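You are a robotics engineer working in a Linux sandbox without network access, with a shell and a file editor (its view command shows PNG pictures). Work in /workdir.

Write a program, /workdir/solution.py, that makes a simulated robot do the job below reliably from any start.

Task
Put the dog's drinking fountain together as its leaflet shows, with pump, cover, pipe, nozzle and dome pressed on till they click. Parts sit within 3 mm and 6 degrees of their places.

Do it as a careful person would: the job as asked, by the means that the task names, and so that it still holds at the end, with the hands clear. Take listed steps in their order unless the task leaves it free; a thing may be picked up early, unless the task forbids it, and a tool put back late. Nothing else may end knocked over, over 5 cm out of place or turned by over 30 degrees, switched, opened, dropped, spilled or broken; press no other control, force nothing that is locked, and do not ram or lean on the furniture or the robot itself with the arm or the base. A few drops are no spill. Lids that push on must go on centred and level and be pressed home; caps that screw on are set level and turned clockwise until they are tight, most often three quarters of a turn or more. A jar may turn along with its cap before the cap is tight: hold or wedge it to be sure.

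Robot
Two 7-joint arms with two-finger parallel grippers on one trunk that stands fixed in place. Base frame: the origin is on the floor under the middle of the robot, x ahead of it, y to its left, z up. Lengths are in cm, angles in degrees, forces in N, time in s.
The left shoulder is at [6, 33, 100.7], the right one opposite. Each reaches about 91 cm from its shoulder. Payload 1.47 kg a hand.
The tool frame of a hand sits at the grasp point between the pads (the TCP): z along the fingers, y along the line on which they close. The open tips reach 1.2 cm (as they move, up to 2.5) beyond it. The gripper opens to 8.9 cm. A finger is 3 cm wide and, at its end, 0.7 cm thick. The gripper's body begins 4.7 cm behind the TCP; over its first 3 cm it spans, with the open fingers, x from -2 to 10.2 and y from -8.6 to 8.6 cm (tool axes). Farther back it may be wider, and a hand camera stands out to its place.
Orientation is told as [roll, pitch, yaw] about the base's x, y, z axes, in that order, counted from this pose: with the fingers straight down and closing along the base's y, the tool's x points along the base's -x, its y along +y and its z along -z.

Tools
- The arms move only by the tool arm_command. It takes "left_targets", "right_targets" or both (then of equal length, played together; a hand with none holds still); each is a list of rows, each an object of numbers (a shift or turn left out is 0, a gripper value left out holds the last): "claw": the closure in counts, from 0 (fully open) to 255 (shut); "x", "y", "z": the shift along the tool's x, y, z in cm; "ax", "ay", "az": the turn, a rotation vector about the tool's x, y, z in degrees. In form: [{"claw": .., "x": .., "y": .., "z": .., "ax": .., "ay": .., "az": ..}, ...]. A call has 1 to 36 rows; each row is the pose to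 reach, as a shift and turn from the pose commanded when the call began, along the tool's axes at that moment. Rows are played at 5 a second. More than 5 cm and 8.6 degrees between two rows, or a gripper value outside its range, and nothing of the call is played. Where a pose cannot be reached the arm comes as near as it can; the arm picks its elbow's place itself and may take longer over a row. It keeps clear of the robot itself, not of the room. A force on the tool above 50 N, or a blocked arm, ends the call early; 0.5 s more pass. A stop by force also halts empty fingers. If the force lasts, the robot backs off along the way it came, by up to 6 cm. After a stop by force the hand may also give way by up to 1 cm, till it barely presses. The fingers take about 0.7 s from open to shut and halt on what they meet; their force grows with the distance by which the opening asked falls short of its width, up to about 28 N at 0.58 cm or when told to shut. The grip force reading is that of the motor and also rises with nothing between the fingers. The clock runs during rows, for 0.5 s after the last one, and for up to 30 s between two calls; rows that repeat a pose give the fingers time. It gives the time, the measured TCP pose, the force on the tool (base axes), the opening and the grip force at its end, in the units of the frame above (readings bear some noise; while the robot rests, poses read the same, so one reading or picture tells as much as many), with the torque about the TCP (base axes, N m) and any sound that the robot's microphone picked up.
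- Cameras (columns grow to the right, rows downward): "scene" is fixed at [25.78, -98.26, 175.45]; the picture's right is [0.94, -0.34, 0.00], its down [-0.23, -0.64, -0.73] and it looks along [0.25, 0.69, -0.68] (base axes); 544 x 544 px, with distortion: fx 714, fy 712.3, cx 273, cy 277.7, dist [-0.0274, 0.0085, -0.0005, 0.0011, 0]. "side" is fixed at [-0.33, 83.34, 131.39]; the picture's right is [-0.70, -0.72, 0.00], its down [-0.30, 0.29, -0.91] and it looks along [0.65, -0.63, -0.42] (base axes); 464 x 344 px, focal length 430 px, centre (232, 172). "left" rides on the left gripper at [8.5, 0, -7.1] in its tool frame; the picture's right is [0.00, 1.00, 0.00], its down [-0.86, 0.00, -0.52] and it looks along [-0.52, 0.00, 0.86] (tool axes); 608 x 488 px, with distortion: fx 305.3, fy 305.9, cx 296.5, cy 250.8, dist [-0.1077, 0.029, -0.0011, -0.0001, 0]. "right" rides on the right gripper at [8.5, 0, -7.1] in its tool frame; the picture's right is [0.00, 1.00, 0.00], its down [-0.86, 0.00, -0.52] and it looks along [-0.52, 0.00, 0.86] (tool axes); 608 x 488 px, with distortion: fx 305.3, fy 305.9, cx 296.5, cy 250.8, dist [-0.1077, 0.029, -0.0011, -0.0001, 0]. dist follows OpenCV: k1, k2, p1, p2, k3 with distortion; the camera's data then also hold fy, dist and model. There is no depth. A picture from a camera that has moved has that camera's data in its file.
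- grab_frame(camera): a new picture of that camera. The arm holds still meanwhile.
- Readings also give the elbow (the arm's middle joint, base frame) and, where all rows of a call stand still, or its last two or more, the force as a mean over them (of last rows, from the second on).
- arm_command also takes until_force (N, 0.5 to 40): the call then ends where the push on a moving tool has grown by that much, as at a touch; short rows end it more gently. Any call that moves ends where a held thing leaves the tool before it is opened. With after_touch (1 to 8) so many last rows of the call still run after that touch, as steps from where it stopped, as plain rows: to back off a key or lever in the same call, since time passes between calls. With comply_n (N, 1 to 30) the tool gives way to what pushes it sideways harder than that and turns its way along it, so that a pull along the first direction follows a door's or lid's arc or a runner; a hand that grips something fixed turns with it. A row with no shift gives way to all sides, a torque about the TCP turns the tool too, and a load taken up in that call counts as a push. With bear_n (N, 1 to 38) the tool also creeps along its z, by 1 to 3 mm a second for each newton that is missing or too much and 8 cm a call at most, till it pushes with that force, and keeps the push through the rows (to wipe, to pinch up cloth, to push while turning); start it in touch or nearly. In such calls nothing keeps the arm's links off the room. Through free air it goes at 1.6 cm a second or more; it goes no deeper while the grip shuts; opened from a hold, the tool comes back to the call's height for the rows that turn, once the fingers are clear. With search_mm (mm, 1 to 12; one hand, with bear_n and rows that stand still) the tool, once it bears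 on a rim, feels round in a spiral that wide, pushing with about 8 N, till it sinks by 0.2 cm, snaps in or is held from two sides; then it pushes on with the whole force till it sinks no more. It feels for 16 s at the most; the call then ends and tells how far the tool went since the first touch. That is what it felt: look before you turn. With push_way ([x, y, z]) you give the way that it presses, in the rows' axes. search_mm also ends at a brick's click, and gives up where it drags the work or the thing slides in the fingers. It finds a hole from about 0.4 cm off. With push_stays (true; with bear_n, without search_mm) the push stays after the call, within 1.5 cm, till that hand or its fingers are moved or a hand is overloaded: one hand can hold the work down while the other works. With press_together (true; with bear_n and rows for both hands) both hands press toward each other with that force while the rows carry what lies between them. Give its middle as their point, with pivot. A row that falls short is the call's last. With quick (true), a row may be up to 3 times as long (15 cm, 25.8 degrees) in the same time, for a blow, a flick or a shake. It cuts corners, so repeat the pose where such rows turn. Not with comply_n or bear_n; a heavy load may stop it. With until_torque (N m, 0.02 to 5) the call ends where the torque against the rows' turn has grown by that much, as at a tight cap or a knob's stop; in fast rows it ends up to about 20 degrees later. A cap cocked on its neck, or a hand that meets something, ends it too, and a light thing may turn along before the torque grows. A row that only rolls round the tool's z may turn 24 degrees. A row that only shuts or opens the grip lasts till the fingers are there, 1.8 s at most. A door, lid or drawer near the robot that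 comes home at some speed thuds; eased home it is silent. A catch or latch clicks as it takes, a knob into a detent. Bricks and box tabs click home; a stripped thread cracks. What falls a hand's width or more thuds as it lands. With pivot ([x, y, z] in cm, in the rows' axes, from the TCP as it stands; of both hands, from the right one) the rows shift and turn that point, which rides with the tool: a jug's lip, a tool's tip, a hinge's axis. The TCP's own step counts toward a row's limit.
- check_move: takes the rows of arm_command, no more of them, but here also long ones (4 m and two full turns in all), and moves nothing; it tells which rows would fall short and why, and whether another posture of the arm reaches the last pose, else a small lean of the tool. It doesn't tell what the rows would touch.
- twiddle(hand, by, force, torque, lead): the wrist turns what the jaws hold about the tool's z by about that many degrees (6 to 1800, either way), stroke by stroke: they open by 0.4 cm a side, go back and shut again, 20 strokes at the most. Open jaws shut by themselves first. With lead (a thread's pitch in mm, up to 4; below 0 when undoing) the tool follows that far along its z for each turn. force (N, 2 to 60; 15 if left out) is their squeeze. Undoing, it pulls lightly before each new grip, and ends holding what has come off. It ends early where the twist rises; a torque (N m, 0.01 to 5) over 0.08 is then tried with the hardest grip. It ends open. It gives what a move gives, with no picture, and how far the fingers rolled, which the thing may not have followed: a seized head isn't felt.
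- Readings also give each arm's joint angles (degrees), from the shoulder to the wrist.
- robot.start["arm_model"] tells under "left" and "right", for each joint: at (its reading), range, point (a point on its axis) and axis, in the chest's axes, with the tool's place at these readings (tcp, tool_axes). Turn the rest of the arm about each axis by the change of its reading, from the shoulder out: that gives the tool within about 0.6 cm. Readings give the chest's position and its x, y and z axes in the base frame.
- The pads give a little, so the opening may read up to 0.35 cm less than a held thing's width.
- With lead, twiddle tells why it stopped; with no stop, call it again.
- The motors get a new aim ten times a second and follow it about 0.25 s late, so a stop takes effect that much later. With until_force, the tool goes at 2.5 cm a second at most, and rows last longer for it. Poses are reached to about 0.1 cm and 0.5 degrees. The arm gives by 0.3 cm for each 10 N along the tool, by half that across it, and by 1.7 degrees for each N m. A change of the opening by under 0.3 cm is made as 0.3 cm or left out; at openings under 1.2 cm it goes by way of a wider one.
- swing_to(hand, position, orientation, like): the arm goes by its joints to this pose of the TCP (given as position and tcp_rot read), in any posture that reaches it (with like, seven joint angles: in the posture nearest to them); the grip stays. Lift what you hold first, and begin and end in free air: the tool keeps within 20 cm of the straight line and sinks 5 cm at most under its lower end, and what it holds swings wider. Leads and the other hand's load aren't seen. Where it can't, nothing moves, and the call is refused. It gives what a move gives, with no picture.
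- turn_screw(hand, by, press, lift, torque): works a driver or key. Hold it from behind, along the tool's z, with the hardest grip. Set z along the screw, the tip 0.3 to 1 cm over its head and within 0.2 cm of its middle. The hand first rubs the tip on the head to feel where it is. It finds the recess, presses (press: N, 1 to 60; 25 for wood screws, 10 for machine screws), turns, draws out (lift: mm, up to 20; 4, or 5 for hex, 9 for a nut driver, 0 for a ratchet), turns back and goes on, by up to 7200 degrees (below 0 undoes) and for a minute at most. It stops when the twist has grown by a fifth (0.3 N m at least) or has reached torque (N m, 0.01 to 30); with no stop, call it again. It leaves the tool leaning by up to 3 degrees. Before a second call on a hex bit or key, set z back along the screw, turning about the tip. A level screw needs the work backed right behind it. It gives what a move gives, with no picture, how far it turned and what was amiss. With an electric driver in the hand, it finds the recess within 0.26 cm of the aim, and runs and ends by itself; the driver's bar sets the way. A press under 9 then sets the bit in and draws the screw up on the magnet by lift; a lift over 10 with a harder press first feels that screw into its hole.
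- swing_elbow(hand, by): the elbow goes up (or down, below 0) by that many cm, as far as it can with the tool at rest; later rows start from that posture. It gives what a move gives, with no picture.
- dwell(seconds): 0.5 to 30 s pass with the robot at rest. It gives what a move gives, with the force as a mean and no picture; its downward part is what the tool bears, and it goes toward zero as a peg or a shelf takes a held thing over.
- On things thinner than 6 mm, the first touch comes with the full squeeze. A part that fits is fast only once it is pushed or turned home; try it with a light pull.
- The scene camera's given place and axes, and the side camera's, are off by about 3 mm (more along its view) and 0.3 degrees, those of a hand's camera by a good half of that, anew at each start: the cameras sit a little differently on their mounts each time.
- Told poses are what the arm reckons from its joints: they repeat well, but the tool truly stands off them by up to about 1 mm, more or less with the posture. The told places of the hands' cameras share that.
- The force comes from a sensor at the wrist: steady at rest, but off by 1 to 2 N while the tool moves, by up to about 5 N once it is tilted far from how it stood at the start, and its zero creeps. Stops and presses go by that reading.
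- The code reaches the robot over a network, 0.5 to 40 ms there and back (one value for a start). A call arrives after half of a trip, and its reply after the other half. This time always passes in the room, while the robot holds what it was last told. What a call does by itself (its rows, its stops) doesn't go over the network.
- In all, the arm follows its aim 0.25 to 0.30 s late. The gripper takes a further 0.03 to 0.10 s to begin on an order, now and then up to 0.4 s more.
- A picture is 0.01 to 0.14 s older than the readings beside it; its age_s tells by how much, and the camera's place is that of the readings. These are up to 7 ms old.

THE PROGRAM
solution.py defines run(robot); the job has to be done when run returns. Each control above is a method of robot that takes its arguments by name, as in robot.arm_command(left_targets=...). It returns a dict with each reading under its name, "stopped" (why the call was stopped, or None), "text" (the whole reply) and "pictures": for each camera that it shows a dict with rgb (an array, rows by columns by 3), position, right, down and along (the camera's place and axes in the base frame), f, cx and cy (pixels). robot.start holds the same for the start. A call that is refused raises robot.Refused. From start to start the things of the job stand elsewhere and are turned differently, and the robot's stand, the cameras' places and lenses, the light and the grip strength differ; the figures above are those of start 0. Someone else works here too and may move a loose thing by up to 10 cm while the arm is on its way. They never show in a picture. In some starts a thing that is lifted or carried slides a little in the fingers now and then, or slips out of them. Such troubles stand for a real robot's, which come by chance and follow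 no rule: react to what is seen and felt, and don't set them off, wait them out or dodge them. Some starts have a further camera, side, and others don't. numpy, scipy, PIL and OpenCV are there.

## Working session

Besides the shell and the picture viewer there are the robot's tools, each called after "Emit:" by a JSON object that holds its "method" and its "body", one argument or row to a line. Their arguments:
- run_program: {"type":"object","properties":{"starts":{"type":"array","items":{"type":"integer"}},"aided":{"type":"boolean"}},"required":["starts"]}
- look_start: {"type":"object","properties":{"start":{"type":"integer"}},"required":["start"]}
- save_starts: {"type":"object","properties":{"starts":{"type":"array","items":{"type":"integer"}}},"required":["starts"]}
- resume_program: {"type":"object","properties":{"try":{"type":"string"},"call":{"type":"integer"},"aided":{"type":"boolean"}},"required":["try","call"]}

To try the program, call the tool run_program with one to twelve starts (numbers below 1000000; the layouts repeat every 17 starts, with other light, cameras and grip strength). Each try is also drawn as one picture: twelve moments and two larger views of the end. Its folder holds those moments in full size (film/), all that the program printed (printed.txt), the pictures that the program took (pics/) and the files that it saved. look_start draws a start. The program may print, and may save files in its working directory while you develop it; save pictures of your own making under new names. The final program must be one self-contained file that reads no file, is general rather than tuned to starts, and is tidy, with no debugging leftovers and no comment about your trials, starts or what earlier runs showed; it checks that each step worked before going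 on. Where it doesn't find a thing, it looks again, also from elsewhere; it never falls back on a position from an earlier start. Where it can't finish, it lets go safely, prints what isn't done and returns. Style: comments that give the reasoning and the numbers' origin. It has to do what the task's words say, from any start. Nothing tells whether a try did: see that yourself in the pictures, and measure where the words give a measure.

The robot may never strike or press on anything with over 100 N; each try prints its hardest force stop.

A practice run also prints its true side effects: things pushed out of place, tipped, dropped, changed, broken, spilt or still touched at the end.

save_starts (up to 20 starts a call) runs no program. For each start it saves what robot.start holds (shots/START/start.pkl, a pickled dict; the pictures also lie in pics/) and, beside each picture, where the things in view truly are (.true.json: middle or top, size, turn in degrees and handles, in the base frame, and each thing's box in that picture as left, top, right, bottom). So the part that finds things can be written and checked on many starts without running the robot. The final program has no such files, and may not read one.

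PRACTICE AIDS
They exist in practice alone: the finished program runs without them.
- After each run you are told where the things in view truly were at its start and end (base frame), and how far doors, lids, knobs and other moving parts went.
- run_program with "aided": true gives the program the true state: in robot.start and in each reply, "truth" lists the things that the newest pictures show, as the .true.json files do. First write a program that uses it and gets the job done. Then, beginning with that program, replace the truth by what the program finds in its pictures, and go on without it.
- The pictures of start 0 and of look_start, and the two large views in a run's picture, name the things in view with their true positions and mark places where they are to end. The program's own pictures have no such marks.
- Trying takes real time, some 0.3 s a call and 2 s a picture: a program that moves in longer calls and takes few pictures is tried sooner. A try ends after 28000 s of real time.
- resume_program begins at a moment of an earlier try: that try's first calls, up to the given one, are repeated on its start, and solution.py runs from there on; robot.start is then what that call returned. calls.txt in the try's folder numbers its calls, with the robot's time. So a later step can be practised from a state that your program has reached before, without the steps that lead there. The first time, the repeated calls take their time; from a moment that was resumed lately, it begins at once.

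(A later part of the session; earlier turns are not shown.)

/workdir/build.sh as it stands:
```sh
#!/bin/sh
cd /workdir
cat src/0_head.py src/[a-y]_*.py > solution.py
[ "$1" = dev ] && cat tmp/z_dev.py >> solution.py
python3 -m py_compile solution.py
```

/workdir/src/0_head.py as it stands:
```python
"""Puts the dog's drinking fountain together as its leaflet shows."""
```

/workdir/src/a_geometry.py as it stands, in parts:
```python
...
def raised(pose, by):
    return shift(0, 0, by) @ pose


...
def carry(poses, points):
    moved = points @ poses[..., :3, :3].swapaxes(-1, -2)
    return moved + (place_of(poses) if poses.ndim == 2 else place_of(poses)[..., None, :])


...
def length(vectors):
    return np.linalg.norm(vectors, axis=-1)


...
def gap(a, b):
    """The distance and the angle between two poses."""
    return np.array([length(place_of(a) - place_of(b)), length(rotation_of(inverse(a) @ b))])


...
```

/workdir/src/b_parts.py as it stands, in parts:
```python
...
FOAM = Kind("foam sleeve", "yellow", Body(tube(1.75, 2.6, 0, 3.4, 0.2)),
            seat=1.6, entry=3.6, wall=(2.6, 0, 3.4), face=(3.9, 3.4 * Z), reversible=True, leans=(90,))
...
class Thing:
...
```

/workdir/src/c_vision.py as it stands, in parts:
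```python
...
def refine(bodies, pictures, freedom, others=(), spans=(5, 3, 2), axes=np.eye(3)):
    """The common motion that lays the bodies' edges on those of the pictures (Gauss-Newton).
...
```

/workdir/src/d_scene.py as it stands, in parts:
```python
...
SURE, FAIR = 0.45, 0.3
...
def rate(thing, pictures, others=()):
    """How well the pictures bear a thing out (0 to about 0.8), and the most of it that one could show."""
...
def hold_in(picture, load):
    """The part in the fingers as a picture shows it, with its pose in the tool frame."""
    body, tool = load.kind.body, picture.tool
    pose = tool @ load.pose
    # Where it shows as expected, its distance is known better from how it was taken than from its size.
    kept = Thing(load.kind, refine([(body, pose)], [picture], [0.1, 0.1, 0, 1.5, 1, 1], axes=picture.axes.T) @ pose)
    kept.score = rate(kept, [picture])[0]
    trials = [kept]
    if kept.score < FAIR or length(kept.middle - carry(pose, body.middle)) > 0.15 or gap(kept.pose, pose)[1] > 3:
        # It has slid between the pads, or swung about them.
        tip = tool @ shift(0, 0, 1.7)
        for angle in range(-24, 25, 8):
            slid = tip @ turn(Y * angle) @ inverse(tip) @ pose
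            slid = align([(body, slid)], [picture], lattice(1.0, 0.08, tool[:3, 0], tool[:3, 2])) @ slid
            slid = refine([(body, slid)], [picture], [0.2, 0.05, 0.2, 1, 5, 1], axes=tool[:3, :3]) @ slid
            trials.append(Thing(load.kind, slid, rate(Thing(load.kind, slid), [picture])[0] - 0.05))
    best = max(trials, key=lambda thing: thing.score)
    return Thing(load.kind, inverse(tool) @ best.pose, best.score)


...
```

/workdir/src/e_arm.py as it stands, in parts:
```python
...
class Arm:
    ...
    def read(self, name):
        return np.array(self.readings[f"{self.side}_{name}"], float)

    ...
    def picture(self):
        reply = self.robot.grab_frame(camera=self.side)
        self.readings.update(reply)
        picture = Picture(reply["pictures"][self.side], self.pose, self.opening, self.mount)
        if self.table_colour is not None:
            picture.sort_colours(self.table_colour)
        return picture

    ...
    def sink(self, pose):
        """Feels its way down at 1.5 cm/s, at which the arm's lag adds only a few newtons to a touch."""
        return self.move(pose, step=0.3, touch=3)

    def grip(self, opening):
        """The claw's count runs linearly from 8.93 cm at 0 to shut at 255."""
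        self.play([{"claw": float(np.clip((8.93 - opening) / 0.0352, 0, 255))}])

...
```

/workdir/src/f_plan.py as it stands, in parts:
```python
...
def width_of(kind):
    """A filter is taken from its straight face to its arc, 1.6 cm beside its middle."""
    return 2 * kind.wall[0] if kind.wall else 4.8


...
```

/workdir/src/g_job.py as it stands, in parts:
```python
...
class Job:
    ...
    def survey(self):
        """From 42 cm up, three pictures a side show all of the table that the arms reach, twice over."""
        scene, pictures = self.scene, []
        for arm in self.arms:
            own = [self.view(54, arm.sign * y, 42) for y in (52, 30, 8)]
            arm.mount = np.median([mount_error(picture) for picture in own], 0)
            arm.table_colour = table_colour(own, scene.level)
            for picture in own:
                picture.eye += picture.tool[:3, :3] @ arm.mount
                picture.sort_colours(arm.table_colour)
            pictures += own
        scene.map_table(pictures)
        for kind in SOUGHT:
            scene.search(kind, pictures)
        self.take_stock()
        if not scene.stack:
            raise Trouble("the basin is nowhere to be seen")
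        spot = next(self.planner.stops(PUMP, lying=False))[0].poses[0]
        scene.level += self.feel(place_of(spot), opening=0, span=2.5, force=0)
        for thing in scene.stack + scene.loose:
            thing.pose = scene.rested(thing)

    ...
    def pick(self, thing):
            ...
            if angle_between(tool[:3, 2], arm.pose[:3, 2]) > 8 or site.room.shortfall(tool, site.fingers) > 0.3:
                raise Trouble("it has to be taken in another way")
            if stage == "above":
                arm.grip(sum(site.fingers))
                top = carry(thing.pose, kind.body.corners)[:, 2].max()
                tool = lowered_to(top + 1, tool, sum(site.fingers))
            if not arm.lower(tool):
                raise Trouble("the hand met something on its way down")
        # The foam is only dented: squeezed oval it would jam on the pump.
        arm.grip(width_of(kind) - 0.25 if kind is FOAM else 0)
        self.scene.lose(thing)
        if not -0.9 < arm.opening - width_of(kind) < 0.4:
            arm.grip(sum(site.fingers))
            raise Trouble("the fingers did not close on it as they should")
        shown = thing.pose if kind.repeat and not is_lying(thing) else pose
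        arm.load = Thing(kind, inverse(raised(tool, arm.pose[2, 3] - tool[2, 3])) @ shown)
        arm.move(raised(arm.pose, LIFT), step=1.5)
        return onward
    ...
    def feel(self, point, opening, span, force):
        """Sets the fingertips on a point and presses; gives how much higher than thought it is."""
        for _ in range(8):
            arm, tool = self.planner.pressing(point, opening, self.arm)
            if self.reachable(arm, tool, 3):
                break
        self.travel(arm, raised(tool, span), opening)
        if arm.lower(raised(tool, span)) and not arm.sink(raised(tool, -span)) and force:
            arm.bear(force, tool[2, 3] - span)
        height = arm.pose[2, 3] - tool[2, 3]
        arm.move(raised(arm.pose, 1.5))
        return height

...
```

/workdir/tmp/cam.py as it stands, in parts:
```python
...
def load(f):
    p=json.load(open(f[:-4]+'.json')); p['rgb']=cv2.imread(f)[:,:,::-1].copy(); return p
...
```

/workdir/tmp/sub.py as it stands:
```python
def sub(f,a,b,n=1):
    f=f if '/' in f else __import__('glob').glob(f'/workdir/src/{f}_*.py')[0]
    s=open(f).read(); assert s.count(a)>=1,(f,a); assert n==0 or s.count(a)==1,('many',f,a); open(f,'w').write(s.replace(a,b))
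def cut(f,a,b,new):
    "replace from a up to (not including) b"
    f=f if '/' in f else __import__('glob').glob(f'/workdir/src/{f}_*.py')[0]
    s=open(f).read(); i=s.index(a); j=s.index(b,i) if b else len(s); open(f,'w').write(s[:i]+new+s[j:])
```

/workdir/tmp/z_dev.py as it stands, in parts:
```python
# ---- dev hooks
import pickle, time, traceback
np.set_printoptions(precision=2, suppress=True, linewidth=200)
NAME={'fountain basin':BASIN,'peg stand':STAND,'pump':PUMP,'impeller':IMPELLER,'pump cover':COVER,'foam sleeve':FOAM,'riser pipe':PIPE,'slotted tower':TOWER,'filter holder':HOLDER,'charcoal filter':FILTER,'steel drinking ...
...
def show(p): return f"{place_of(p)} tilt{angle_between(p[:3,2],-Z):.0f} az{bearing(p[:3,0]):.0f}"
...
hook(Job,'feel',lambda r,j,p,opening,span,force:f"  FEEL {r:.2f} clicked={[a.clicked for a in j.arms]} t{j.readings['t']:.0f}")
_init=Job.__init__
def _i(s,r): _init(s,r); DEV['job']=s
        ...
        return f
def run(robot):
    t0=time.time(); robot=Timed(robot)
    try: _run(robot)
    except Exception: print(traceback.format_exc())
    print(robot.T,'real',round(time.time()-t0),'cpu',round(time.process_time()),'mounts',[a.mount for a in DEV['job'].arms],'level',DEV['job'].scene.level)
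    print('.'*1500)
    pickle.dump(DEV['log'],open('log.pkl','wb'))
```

View /workdir/runs/012_start8/film.png

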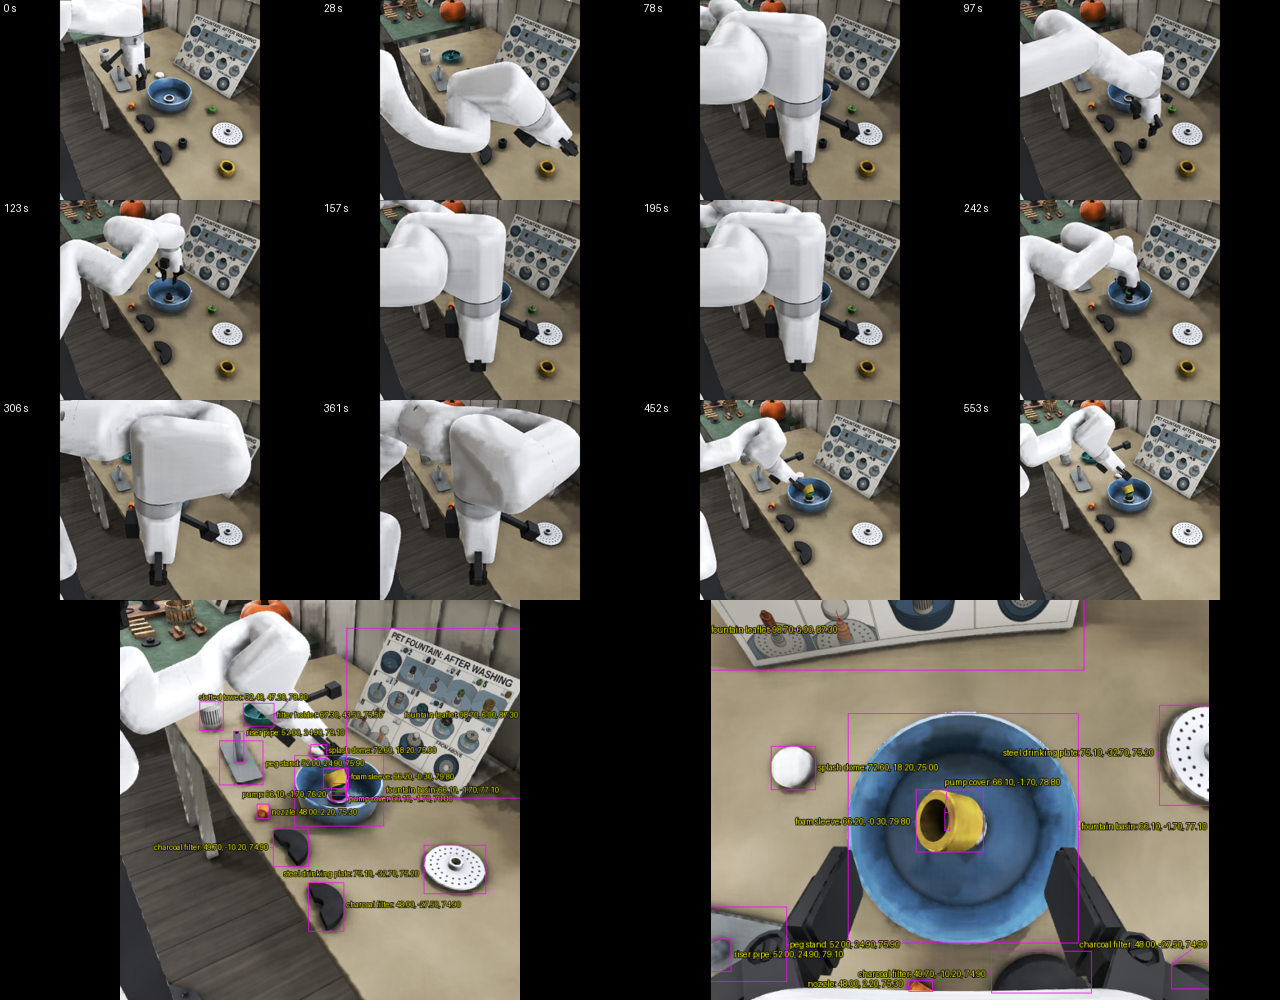

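```bash
cd /workdir; PYTHONPATH=tmp python3 - <<'E'
from sub import *
cut('d','''    # Where it shows as expected''','''        tip = tool @''','''    # Where it shows as expected, its distance is known better from how it was taken than from its size,
    # and so is the lean of a small part: 1 degree moves its edges by less than a pixel.
    kept, free = (Thing(load.kind, refine([(body, pose)], [picture], [0.1, 0.1, 0, lean, lean, lean],
                                          axes=picture.axes.T) @ pose) for lean in (1.0 * (body.reach > 4), 2.0))
    kept.score = rate(kept, [picture])[0]
    trials = [kept]
    if kept.score < FAIR or length(kept.middle - carry(pose, body.middle)) > 0.15 or gap(free.pose, pose)[1] > 4:
        # It has slid between the pads, or swung about them.
''')
sub('g','opening=0, span=2.5, force=0)','opening=0, span=2.0, force=3)')
sub('g',' and not arm.sink(raised(tool, -span)) and force:',' and not arm.sink(raised(tool, -span)):')
sub('g','''        # The foam is only dented: squeezed oval it would jam on the pump.
        arm.grip(width_of(kind) - 0.25 if kind is FOAM else 0)''','''        # The foam is squeezed only so far that it is still round enough to find the pump.
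        arm.grip(width_of(kind) - 0.55 if kind is FOAM else 0)''')
sub('tmp/z_dev.py',"_init=Job.__init__","""_move=Arm.move
def _m(s,*p,**k):
    q=s.read('joint angles'); p0=s.pose
    try: return _move(s,*p,**k)
    except Trouble:
        print('  !! MOVE',s.side,len(p),'from',show(p0),q,'to',show(p[-1]),'at',show(s.pose),s.read('joint angles'),' | '.join(l for l in s.readings['text'].split('\\n') if not l.startswith(('left_','right_','chest','truth')))[:600]); raise
Arm.move=_m
_init=Job.__init__""")
sub('tmp/z_dev.py',"    print('.'*1500)\n","")
sub('tmp/z_dev.py',"def run(robot):\n","ATTEMPTS=3\ndef run(robot):\n")
sub('tmp/z_dev.py',"import pickle, time, traceback\n","""import pickle, time, traceback, builtins
LOG=open('log.txt','w')
def print(*a):
    builtins.print(*a,file=LOG,flush=True)
    if str(a[0]).startswith(('The ','Not ','Trace','{')): builtins.print(*a)
""")
E
./build.sh dev
```

```text
(no output)
```

Emit:
{"method": "run_program", "body": {
  "starts": [8,0,3,5],
  "aided": true
}}

```text
start 8: the program ran to its end; ended at 318 s after 198 calls; force stops 0; side effects: none; picture: runs/013_start8/film.png
truly, at the start (base frame, cm): fountain basin middle [66.2, -1.7, 77.1], turned -87.0 degrees; impeller middle [69.2, 24.8, 75.3], turned 173.0 degrees; foam sleeve middle [62.4, -45.8, 75.7], turned 160.0 degrees; slotted tower middle [52.4, 47.2, 78.0], turned -71.0 degrees; filter holder middle [67.3, 43.5, 75.5], turned -134.0 degrees; charcoal filter middle [49.7, -10.2, 74.9], turned -88.0 degrees; charcoal filter middle [48.0, -27.5, 74.9], turned -101.0 degrees; steel drinking plate middle [75.1, -32.7, 75.2], turned 162.0 degrees; pump middle [55.8, -28.1, 75.6], turned 176.0 degrees; pump cover middle [78.9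, -18.4, 75.6], turned -28.0 degrees; riser pipe middle [52.0, 24.9, 79.1], turned -97.0 degrees; nozzle middle [48.0, 2.2, 75.3], turned -121.0 degrees; splash dome middle [72.6, 18.2, 75.0], turned 89.0 degrees; peg stand middle [52.0, 24.9, 75.9], turned -97.0 degrees
truly, at the end (base frame, cm): fountain basin middle [66.1, -1.8, 77.1], turned -87.0 degrees; impeller middle [66.1, -1.7, 77.5], turned 148.0 degrees; foam sleeve middle [66.6, -1.5, 79.9], turned -163.0 degrees; slotted tower middle [52.4, 47.2, 78.0], turned -71.0 degrees; filter holder middle [67.3, 43.5, 75.5], turned -134.0 degrees; charcoal filter middle [49.7, -10.2, 74.9], turned -88.0 degrees; charcoal filter middle [48.0, -27.5, 74.9], turned -101.0 degrees; steel drinking plate middle [75.1, -32.7, 75.2], turned 162.0 degrees; pump middle [66.1, -1.8, 76.2], turned -161.0 degrees; pump cover middle [66.1, -1.8, 78.8], turned -13.0 degrees; riser pipe middle [52.0, 24.9, 79.1], turned -97.0 degrees; nozzle middle [48.0, 2.2, 75.3], turned -121.0 degrees; splash dome middle [72.6, 18.2, 75.0], turned 89.0 degrees
The foam sleeve: its top is +2.8 cm off.
The foam sleeve: there is no way to bring it to its place.
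The foam sleeve: there is no way to bring it to its place.
Not done: the foam sleeve could not be fitted.
{'arm_command': 762.0, 'grab_frame': 35.6, 'check_move': 6.2} real 909 cpu 66 mounts [array([-0.13, -0.31,  0.13]), array([-0.13,  0.08,  0.15])] level 74.17129419855576

start 0: the program ran to its end; ended at 349 s after 237 calls; force stops 0; side effects: none; picture: runs/013_start0/film.png
truly, at the start (base frame, cm): fountain basin middle [76.1, 12.1, 77.1], turned 78.0 degrees; impeller middle [63.3, 34.9, 75.3], turned -136.0 degrees; foam sleeve middle [72.9, -30.5, 75.7], turned -67.0 degrees; slotted tower middle [53.6, 17.7, 78.0], turned -70.0 degrees; filter holder middle [74.3, 50.6, 75.5], turned 152.0 degrees; charcoal filter middle [60.8, -37.5, 74.9], turned 88.0 degrees; charcoal filter middle [50.6, -34.6, 74.9], turned -17.0 degrees; steel drinking plate middle [75.8, -16.2, 75.2], turned -45.0 degrees; pump middle [50.7, -5.6, 75.6], turned 8.0 degrees; pump cover middle [55.3, -14.5, 75.6], turned -63.0 degrees; riser pipe middle [52.1, 35.9, 79.1], turned -72.0 degrees; nozzle middle [60.8, 5.7, 75.3], turned -100.0 degrees; splash dome middle [73.8, 37.0, 75.0], turned 61.0 degrees; peg stand middle [52.1, 35.9, 75.9], turned -72.0 degrees
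truly, at the end (base frame, cm): fountain basin middle [76.1, 12.1, 77.1], turned 78.0 degrees; impeller middle [76.1, 12.1, 77.5], turned -150.0 degrees; foam sleeve middle [76.0, 12.1, 77.3], turned -117.0 degrees; slotted tower middle [53.6, 17.7, 78.0], turned -70.0 degrees; filter holder middle [74.3, 50.6, 75.5], turned 152.0 degrees; charcoal filter middle [60.8, -37.5, 74.9], turned 88.0 degrees; charcoal filter middle [50.6, -34.6, 74.9], turned -17.0 degrees; steel drinking plate middle [75.8, -16.2, 75.2], turned -45.0 degrees; pump middle [76.1, 12.1, 76.2], turned 38.0 degrees; pump cover middle [76.1, 12.1, 78.8], turned -32.0 degrees; riser pipe middle [52.1, 35.9, 79.1], turned -72.0 degrees; nozzle middle [60.8, 5.7, 75.3], turned -100.0 degrees; splash dome middle [73.8, 37.0, 75.0], turned 61.0 degrees; peg stand middle [52.1, 35.9, 75.9], turned -72.0 degrees
The foam sleeve: its top is -2.1 cm off.
The foam sleeve: stopped in row 5 (left hand): the held thing left the tool; the commanded pose is now the measured one.
The foam sleeve: it is nowhere to be seen.
Not done: the foam sleeve could not be fitted.
{'arm_command': 844.3, 'grab_frame': 47.5, 'check_move': 11.9} real 1004 cpu 61 mounts [array([-0.11, -0.09,  0.04]), array([-0.14, -0.15, -0.19])] level 74.05025373976557

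start 3: the program ran to its end; ended at 853 s after 641 calls; force stops 0; side effects: fountain nozzle is still touched; picture: runs/013_start3/film.png
truly, at the start (base frame, cm): fountain basin middle [66.1, 1.5, 77.1], turned -94.0 degrees; impeller middle [56.7, 38.1, 75.3], turned -91.0 degrees; foam sleeve middle [54.4, -37.3, 75.7], turned -69.0 degrees; slotted tower middle [62.8, 24.0, 78.0], turned 59.0 degrees; filter holder middle [84.1, 39.8, 75.5], turned 146.0 degrees; charcoal filter middle [60.0, -21.6, 74.9], turned -70.0 degrees; charcoal filter middle [64.4, -43.5, 74.9], turned 89.0 degrees; steel drinking plate middle [74.9, -25.3, 75.2], turned 169.0 degrees; pump middle [51.9, -14.4, 75.6], turned 4.0 degrees; pump cover middle [44.4, -0.7, 75.6], turned 30.0 degrees; riser pipe middle [48.7, 20.0, 79.1], turned -93.0 degrees; nozzle middle [53.5, 44.4, 75.3], turned 18.0 degrees; splash dome middle [91.3, 21.1, 75.0], turned 153.0 degrees; peg stand middle [48.7, 20.0, 75.9], turned -93.0 degrees
truly, at the end (base frame, cm): fountain basin middle [66.0, 1.5, 77.1], turned -94.0 degrees; impeller middle [66.0, 1.5, 77.5], turned -120.0 degrees; foam sleeve middle [66.0, 1.5, 77.3], turned -41.0 degrees; slotted tower middle [66.0, 1.5, 78.6], turned 45.0 degrees; filter holder middle [66.0, 1.5, 83.3], turned 121.0 degrees; charcoal filter middle [68.5, 3.2, 83.7], turned -58.0 degrees; charcoal filter middle [63.5, 0.1, 83.7], turned 120.0 degrees; steel drinking plate middle [66.0, 1.5, 85.2], turned 156.0 degrees; pump middle [66.0, 1.5, 76.2], turned 18.0 degrees; pump cover middle [66.0, 1.5, 78.9], turned 42.0 degrees; riser pipe middle [66.0, 1.5, 83.6], turned -112.0 degrees; nozzle middle [33.0, 50.7, 106.3],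 turned 178.0 degrees; splash dome middle [91.3, 21.1, 75.0], turned 153.0 degrees
The nozzle: it does not go in.
The nozzle: as it is held now, the hand has no room.
The nozzle: it does not go in.
Not done: the nozzle could not be fitted.
{'arm_command': 3988.7, 'grab_frame': 76.9, 'check_move': 53.2} real 4254 cpu 99 mounts [array([-0.08, -0.17,  0.11]), array([ 0.11,  0.09, -0.11])] level 74.15333271546011

start 5: the program ran to its end; ended at 382 s after 225 calls; force stops 0; side effects: fountain foam on the floor; picture: runs/013_start5/film.png
truly, at the start (base frame, cm): fountain basin middle [68.5, 9.2, 77.1], turned -5.0 degrees; impeller middle [53.2, 25.7, 76.1], turned -9.0 degrees; foam sleeve middle [51.8, -30.8, 75.7], turned 167.0 degrees; slotted tower middle [67.5, 26.7, 78.0], turned 171.0 degrees; filter holder middle [71.0, 42.3, 75.5], turned -166.0 degrees; charcoal filter middle [45.4, 10.1, 74.9], turned 60.0 degrees; charcoal filter middle [62.3, -23.0, 74.9], turned 52.0 degrees; steel drinking plate middle [80.7, -20.2, 75.2], turned 108.0 degrees; pump middle [72.3, -35.2, 75.6], turned -68.0 degrees; pump cover middle [57.5, -10.6, 75.6], turned -165.0 degrees; riser pipe middle [53.8, 32.1, 79.1], turned -75.0 degrees; nozzle middle [63.2, 28.4, 75.3], turned 89.0 degrees; splash dome middle [84.0, 31.5, 75.0], turned -93.0 degrees
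truly, at the end (base frame, cm): fountain basin middle [68.5, 9.2, 77.1], turned -5.0 degrees; impeller middle [68.4, 9.3, 77.5], turned 29.0 degrees; foam sleeve middle [19.4, -45.1, 2.6], turned -26.0 degrees; slotted tower middle [67.5, 26.7, 78.0], turned 171.0 degrees; filter holder middle [71.0, 42.3, 75.5], turned -166.0 degrees; charcoal filter middle [45.4, 10.1, 74.9], turned 60.0 degrees; charcoal filter middle [62.3, -23.0, 74.9], turned 52.0 degrees; steel drinking plate middle [80.7, -20.2, 75.2], turned 108.0 degrees; pump middle [68.5, 9.2, 76.2], turned -10.0 degrees; pump cover middle [68.5, 9.2, 78.8], turned -134.0 degrees; riser pipe middle [53.8, 32.1, 79.1], turned -75.0 degrees; nozzle middle [63.2, 28.4, 75.3], turned 89.0 degrees; splash dome middle [84.0, 31.5, 75.0], turned -93.0 degrees; peg stand middle [53.8, 32.1, 75.9], turned -75.0 degrees
The impeller: the nozzle is no longer where it was.
The foam sleeve: stopped in row 6 (right hand): the held thing left the tool; the commanded pose is now the measured one.
The foam sleeve: it is nowhere to be seen.
The foam sleeve: it is nowhere to be seen.
Not done: the foam sleeve could not be fitted.
{'arm_command': 910.6, 'grab_frame': 55.7, 'check_move': 12.0} real 1088 cpu 71 mounts [array([ 0.08, -0.08,  0.16]), array([ 0.28, -0.04, -0.08])] level 74.07025373976556
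```

```bash
cd /workdir; ls runs | tail -8; wc -l src/*.py; ls -la runs/013_start3
```

```text
010_start7
010_start9
011_start8
012_start8
013_start0
013_start3
013_start5
013_start8
    1 src/0_head.py
  260 src/a_geometry.py
  120 src/b_parts.py
  211 src/c_vision.py
  305 src/d_scene.py
  164 src/e_arm.py
  242 src/f_plan.py
  302 src/g_job.py
 1605 total
total 1664
drwxr-xr-x  4 agent agent    4096 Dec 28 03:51 .
drwxr-xr-x 28 agent agent    4096 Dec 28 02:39 ..
-rw-r--r--  1 agent agent   15139 Jan  1  1970 calls.txt
drwxr-xr-x  2 agent agent    4096 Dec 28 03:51 film
-rw-r--r--  1 agent agent 1263247 Jan  1  1970 film.png
-rw-r--r--  1 agent agent  270973 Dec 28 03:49 log.pkl
-rw-r--r--  1 agent agent   28825 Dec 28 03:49 log.txt
drwxr-xr-x  2 agent agent    4096 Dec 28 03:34 pics
-rw-r--r--  1 agent agent     330 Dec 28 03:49 printed.txt
-rw-r--r--  1 agent agent   87107 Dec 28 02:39 solution.py
```

```bash
cd /workdir; cat src/g_job.py
```

```text
# ---------------------------------------------------------------------------------------------
# The job.
# ---------------------------------------------------------------------------------------------

USUAL_LEVEL = 74.0      # a table's usual height: a first guess, until the fingertips have felt it
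# Large and coloured things are sought first; what they account for can't be mistaken for a small one.
SOUGHT = (BASIN, HOLDER, PLATE, STAND, FILTER, FILTER, TOWER, PIPE, FOAM, DOME, COVER, NOZZLE, PUMP, IMPELLER)
# Where a part is tried next if it has come down on a rim. The chamfers catch it from about 0.15 cm off.
HOPS = [0 * X] + [radius * heading(angle) for radius, count in ((0.2, 4), (0.4, 8))
                  for angle in np.arange(count) * 360 / count]
ATTEMPTS = 10


class Job:
    def __init__(self, robot):
        self.readings = dict(robot.start)
        self.arms = [Arm(robot, side, self.readings) for side in ("left", "right")]
        self.arm = self.arms[0]     # the one at work; the other is parked
        self.scene = Scene(USUAL_LEVEL)
        self.planner = Planner(self.arms, self.scene)

    # Getting about.

    def use(self, arm):
        for other in self.arms:
            if other is not arm and gap(other.pose, other.home)[0] > 2:
                self.travel(other, other.home)
        self.arm = arm

    def travel(self, arm, goal, opening=None):
        """Takes a hand to above a pose, keeping 3 cm beside and 1.5 cm over all that stands on the way.

        An empty hand also stays above the tallest part, in case that has been moved. A full one goes
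        low, so that a part that slips has not far to fall.
        """
        scene = self.scene
        floor = scene.level + (2.5 if arm.load else STAND_TOP + PIPE.body.height)
        heights = widened(np.maximum(scene.heights(scene.stack + scene.loose, with_foreign=True), floor), 3) + 1.5
        skin = [hand_skin(round(width), 0)[0] for width in (arm.opening, opening or 0)]
        skin = np.concatenate(skin + [carry(load.pose, load.kind.body.corners) for load in [arm.load] if load])
        way = np.array(arm.sweep(goal))
        for _ in range(2):
            points = np.concatenate([carry(way, skin), arm.wrist(way)[:, None] + WRIST], 1)
            needed = way[:, 2, 3] + np.maximum((heights[cells(points)] - points[..., 2]).max(1), 0)
            needed = ndimage.maximum_filter1d(needed, 3)
            way[:, 2, 3] = np.minimum(np.maximum.accumulate(needed), np.maximum.accumulate(needed[::-1])[::-1])
            way = np.array([arm.within_reach(pose) for pose in way])
        if opening is not None and abs(opening - arm.opening) > 0.3:
            arm.move(way[0])
            arm.grip(opening)
        arm.move(*way)

    def reachable(self, arm, tool, lift):
        self.use(arm)
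        if arm.can_reach(tool, lift):
            return True
        self.planner.failed.append((arm, tool))
        return False

    # Looking.

    def look(self):
        """A picture from where the hand is, by which the hold on the part in it is brought up to date."""
        arm = self.arm
        picture = arm.picture()
        if arm.load:
            arm.load = hold_in(picture, arm.load)
            if arm.load.score < FAIR / 2:
                raise Trouble("it is not in the fingers as it was taken")
            picture.add_to_hand(arm.load.kind.body, picture.tool @ arm.load.pose)
        return picture

    def view(self, x, y, height):
        """A picture from above a place. The camera looks a little ahead, past the open fingers."""
        self.use(self.arms[int(y < 0)])
        eye = shift(x, y, self.scene.level + height) @ leaning(0, 39)
        self.travel(self.arm, eye @ shift(*-CAMERA_PLACE), WIDEST)
        return self.look()

    def survey(self):
        """From 42 cm up, three pictures a side show all of the table that the arms reach, twice over."""
        scene, pictures = self.scene, []
        for arm in self.arms:
            own = [self.view(54, arm.sign * y, 42) for y in (52, 30, 8)]
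            arm.mount = np.median([mount_error(picture) for picture in own], 0)
            arm.table_colour = table_colour(own, scene.level)
            for picture in own:
                picture.eye += picture.tool[:3, :3] @ arm.mount
                picture.sort_colours(arm.table_colour)
            pictures += own
        scene.map_table(pictures)
        for kind in SOUGHT:
            scene.search(kind, pictures)
        self.take_stock()
        if not scene.stack:
            raise Trouble("the basin is nowhere to be seen")
        spot = next(self.planner.stops(PUMP, lying=False))[0].poses[0]
        scene.level += self.feel(place_of(spot), opening=0, span=2.0, force=3)
        for thing in scene.stack + scene.loose:
            thing.pose = scene.rested(thing)

    def missing(self):
        kinds = list(SOUGHT)
        for thing in self.scene.stack + self.scene.loose:
            kinds.remove(thing.kind)
        return kinds

    def take_stock(self):
        """Looks for all that is missing from closer by: where there is a lead, and else all over the table."""
        scene, visited = self.scene, []
        all_over = [(x, y) for y in (50, 30, 10, -10, -30, -50) for x in (54, 72)]
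        while self.missing():
            spots = [lead for kind in self.missing() for lead in scene.leads.get(kind, [])] + all_over
            spots = [spot for spot in spots if all(apart(spot, other) > 4 for other in visited)]
            if not spots:
                break
            visited.append(spots[0])
            picture = self.view(np.clip(spots[0][0] - 5, 44, 74), spots[0][1], 24)
            scene.map_table([picture])
            for kind in self.missing():
                scene.search(kind, [picture])
        scene.leads.clear()

    def review(self, picture, place, target=None):
        """Checks the things round a place: those that could have been moved into the hand's way there."""
        scene = self.scene
        gone = [thing for thing in scene.loose if apart(thing.middle, place) < 20 + thing.kind.body.radius
                and not scene.confirm(thing, picture, closely=thing is target)]
        for thing in gone:
            scene.lose(thing)
        for thing in gone:
            scene.search(thing.kind, [picture])
        if gone:
            raise Trouble(f"the {gone[0].kind.name} is no longer where it was")

    # Handling.

    def pick(self, thing):
        """Takes a part up, and gives the site that it is to go to."""
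        kind, planner = thing.kind, self.planner
        for _ in range(8):
            arm, pose, grasp, onward = planner.route(thing)
            if self.reachable(arm, pose @ grasp, LIFT):
                break
        else:
            raise Trouble("no arm reaches it")
        self.travel(arm, pose @ grasp, WIDEST)
        # It is looked at from above, and again with the fingertips just over it.
        for stage in ("above", "close"):
            self.review(self.look(), thing.middle, thing)
            site = planner.site_of(thing)
            pose = nearest(site.poses, pose)
            tool = pose @ grasp
            if angle_between(tool[:3, 2], arm.pose[:3, 2]) > 8 or site.room.shortfall(tool, site.fingers) > 0.3:
                raise Trouble("it has to be taken in another way")
            if stage == "above":
                arm.grip(sum(site.fingers))
                top = carry(thing.pose, kind.body.corners)[:, 2].max()
                tool = lowered_to(top + 1, tool, sum(site.fingers))
            if not arm.lower(tool):
                raise Trouble("the hand met something on its way down")
        # The foam is squeezed only so far that it is still round enough to find the pump.
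        arm.grip(width_of(kind) - 0.55 if kind is FOAM else 0)
        self.scene.lose(thing)
        if not -0.9 < arm.opening - width_of(kind) < 0.4:
            arm.grip(sum(site.fingers))
            raise Trouble("the fingers did not close on it as they should")
        shown = thing.pose if kind.repeat and not is_lying(thing) else pose
        arm.load = Thing(kind, inverse(raised(tool, arm.pose[2, 3] - tool[2, 3])) @ shown)
        arm.move(raised(arm.pose, LIFT), step=1.5)
        return onward

    def place_for(self, sites):
        """The best site and pose for the part in the hand that the arm agrees to."""
        arm = self.arm
        for _ in range(8):
            site, pose = self.planner.placing(arm, arm.load.pose, sites)
            if self.reachable(arm, pose @ inverse(arm.load.pose), site.lift):
                return site, pose
        raise Trouble("the arm does not reach its place")

    def release(self):
        arm = self.arm
        arm.grip(width_of(arm.load.kind) + RELEASE_GAP)
        arm.load = None
        arm.move(arm.within_reach(raised(arm.pose, 4)), step=1.5)

    def set_down(self, sites):
        """Puts the part in the hand on the table."""
        arm = self.arm
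        _, pose = self.place_for(sites)
        self.travel(arm, pose @ inverse(arm.load.pose))
        self.review(self.look(), place_of(pose))
        tool = pose @ inverse(arm.load.pose)
        if not arm.lower(raised(tool, 0.8)):
            raise Trouble("something is in the way on the table")
        arm.sink(raised(tool, -0.5))
        self.scene.loose.insert(0, Thing(arm.load.kind, pose))
        self.release()

    def fit(self):
        """Puts the part in the hand on the fountain."""
        arm, scene, kind = self.arm, self.scene, self.arm.load.kind
        site, pose = self.place_for([self.planner.seat(kind)])
        tool = raised(pose @ inverse(arm.load.pose), site.lift)
        # The part hides its seat from the camera, so the first look is from beside it.
        self.travel(arm, shift(*-heading(bearing(tool[:3, 0])) * (kind.body.radius + 2)) @ tool)
        pictures = []
        for lift in (site.lift, kind.entry + 1.2):
            pictures.append(self.look())
            if not scene.locate_stack(pictures):
                raise Trouble("the fountain is not to be seen")
            site = self.planner.seat(kind)
            pose = nearest(site.poses, pose)
            tool = pose @ inverse(arm.load.pose)
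            stop = max(0, site.room.shortfall(tool, site.fingers))
            if stop > kind.drop + 0.4:
                raise Trouble("as it is held now, the hand has no room")
            if lift == site.lift:
                self.travel(arm, raised(tool, lift))
                if not arm.lower(raised(tool, kind.entry + 1.2)):
                    raise Trouble("it met something above its place")
        for other in self.arms:
            other.clicked = False
        for hop in HOPS:
            aim = shift(*hop) @ tool
            arm.move(raised(aim, kind.entry + 0.5))
            if not arm.sink(raised(aim, stop - 0.1)):
                arm.bear(6, aim[2, 3] + stop)
            if not arm.load:
                raise Trouble("it left the fingers")
            if arm.pose[2, 3] - tool[2, 3] < max(stop + 0.25, kind.entry - 0.5, 0.7 * kind.entry):
                scene.stack.append(Thing(kind, pose))
                return self.release()
            arm.move(raised(arm.pose, 0.4))
        raise Trouble("it does not go in")

    def feel(self, point, opening, span, force):
        """Sets the fingertips on a point and presses; gives how much higher than thought it is."""
        for _ in range(8):
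            arm, tool = self.planner.pressing(point, opening, self.arm)
            if self.reachable(arm, tool, 3):
                break
        self.travel(arm, raised(tool, span), opening)
        if arm.lower(raised(tool, span)) and not arm.sink(raised(tool, -span)):
            arm.bear(force, tool[2, 3] - span)
        height = arm.pose[2, 3] - tool[2, 3]
        arm.move(raised(arm.pose, 1.5))
        return height

    def press(self):
        """Presses the part that was put on last home, and makes sure of its height."""
        thing = self.scene.stack[-1]
        kind = thing.kind
        opening, point = kind.face
        # Push fits take up to 45 N; the robot itself stops at 50.
        force = 46 if kind.clicks and not any(arm.clicked for arm in self.arms) else 5
        height = self.feel(carry(thing.pose, point), opening, span=kind.entry / 2 + 0.3, force=force)
        if abs(height) > 0.3:
            self.scene.lose(thing)
            raise Trouble(f"its top is {height:+.1f} cm off")
        if kind.clicks and not any(arm.clicked for arm in self.arms):
            raise Trouble("it has not clicked")

    def empty_hand(self):
        arm = self.arm
        if arm.load and arm.opening < width_of(arm.load.kind) - 1:
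            arm.load = None
        if arm.load:
            self.set_down([site for sites in self.planner.stops(arm.load.kind, lying=True) for site in sites])

    def assemble(self, step):
        """One step of the leaflet, tried until it is done."""
        kind, scene = ORDER[step], self.scene
        for _ in range(ATTEMPTS):
            try:
                self.empty_hand()
                while len(scene.stack) < step + 2:
                    self.take_stock()
                    if not scene.of_kind(kind):
                        raise Trouble("it is nowhere to be seen")
                    site = self.pick(scene.of_kind(kind)[0])
                    self.fit() if site.is_seat else self.set_down([site])
                return self.press()
            except Trouble as trouble:
                print(f"The {kind.name}: {trouble}.")
                scene.leads.setdefault(kind, []).insert(0, place_of(self.arm.pose))
        raise Trouble(f"the {kind.name} could not be fitted")


def run(robot):
    job = Job(robot)
    try:
        job.survey()
        for step in range(len(ORDER)):
            job.assemble(step)
        print("The fountain is put together.")
    except Trouble as trouble:
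        print(f"Not done: {trouble}.")
    job.use(None)
```

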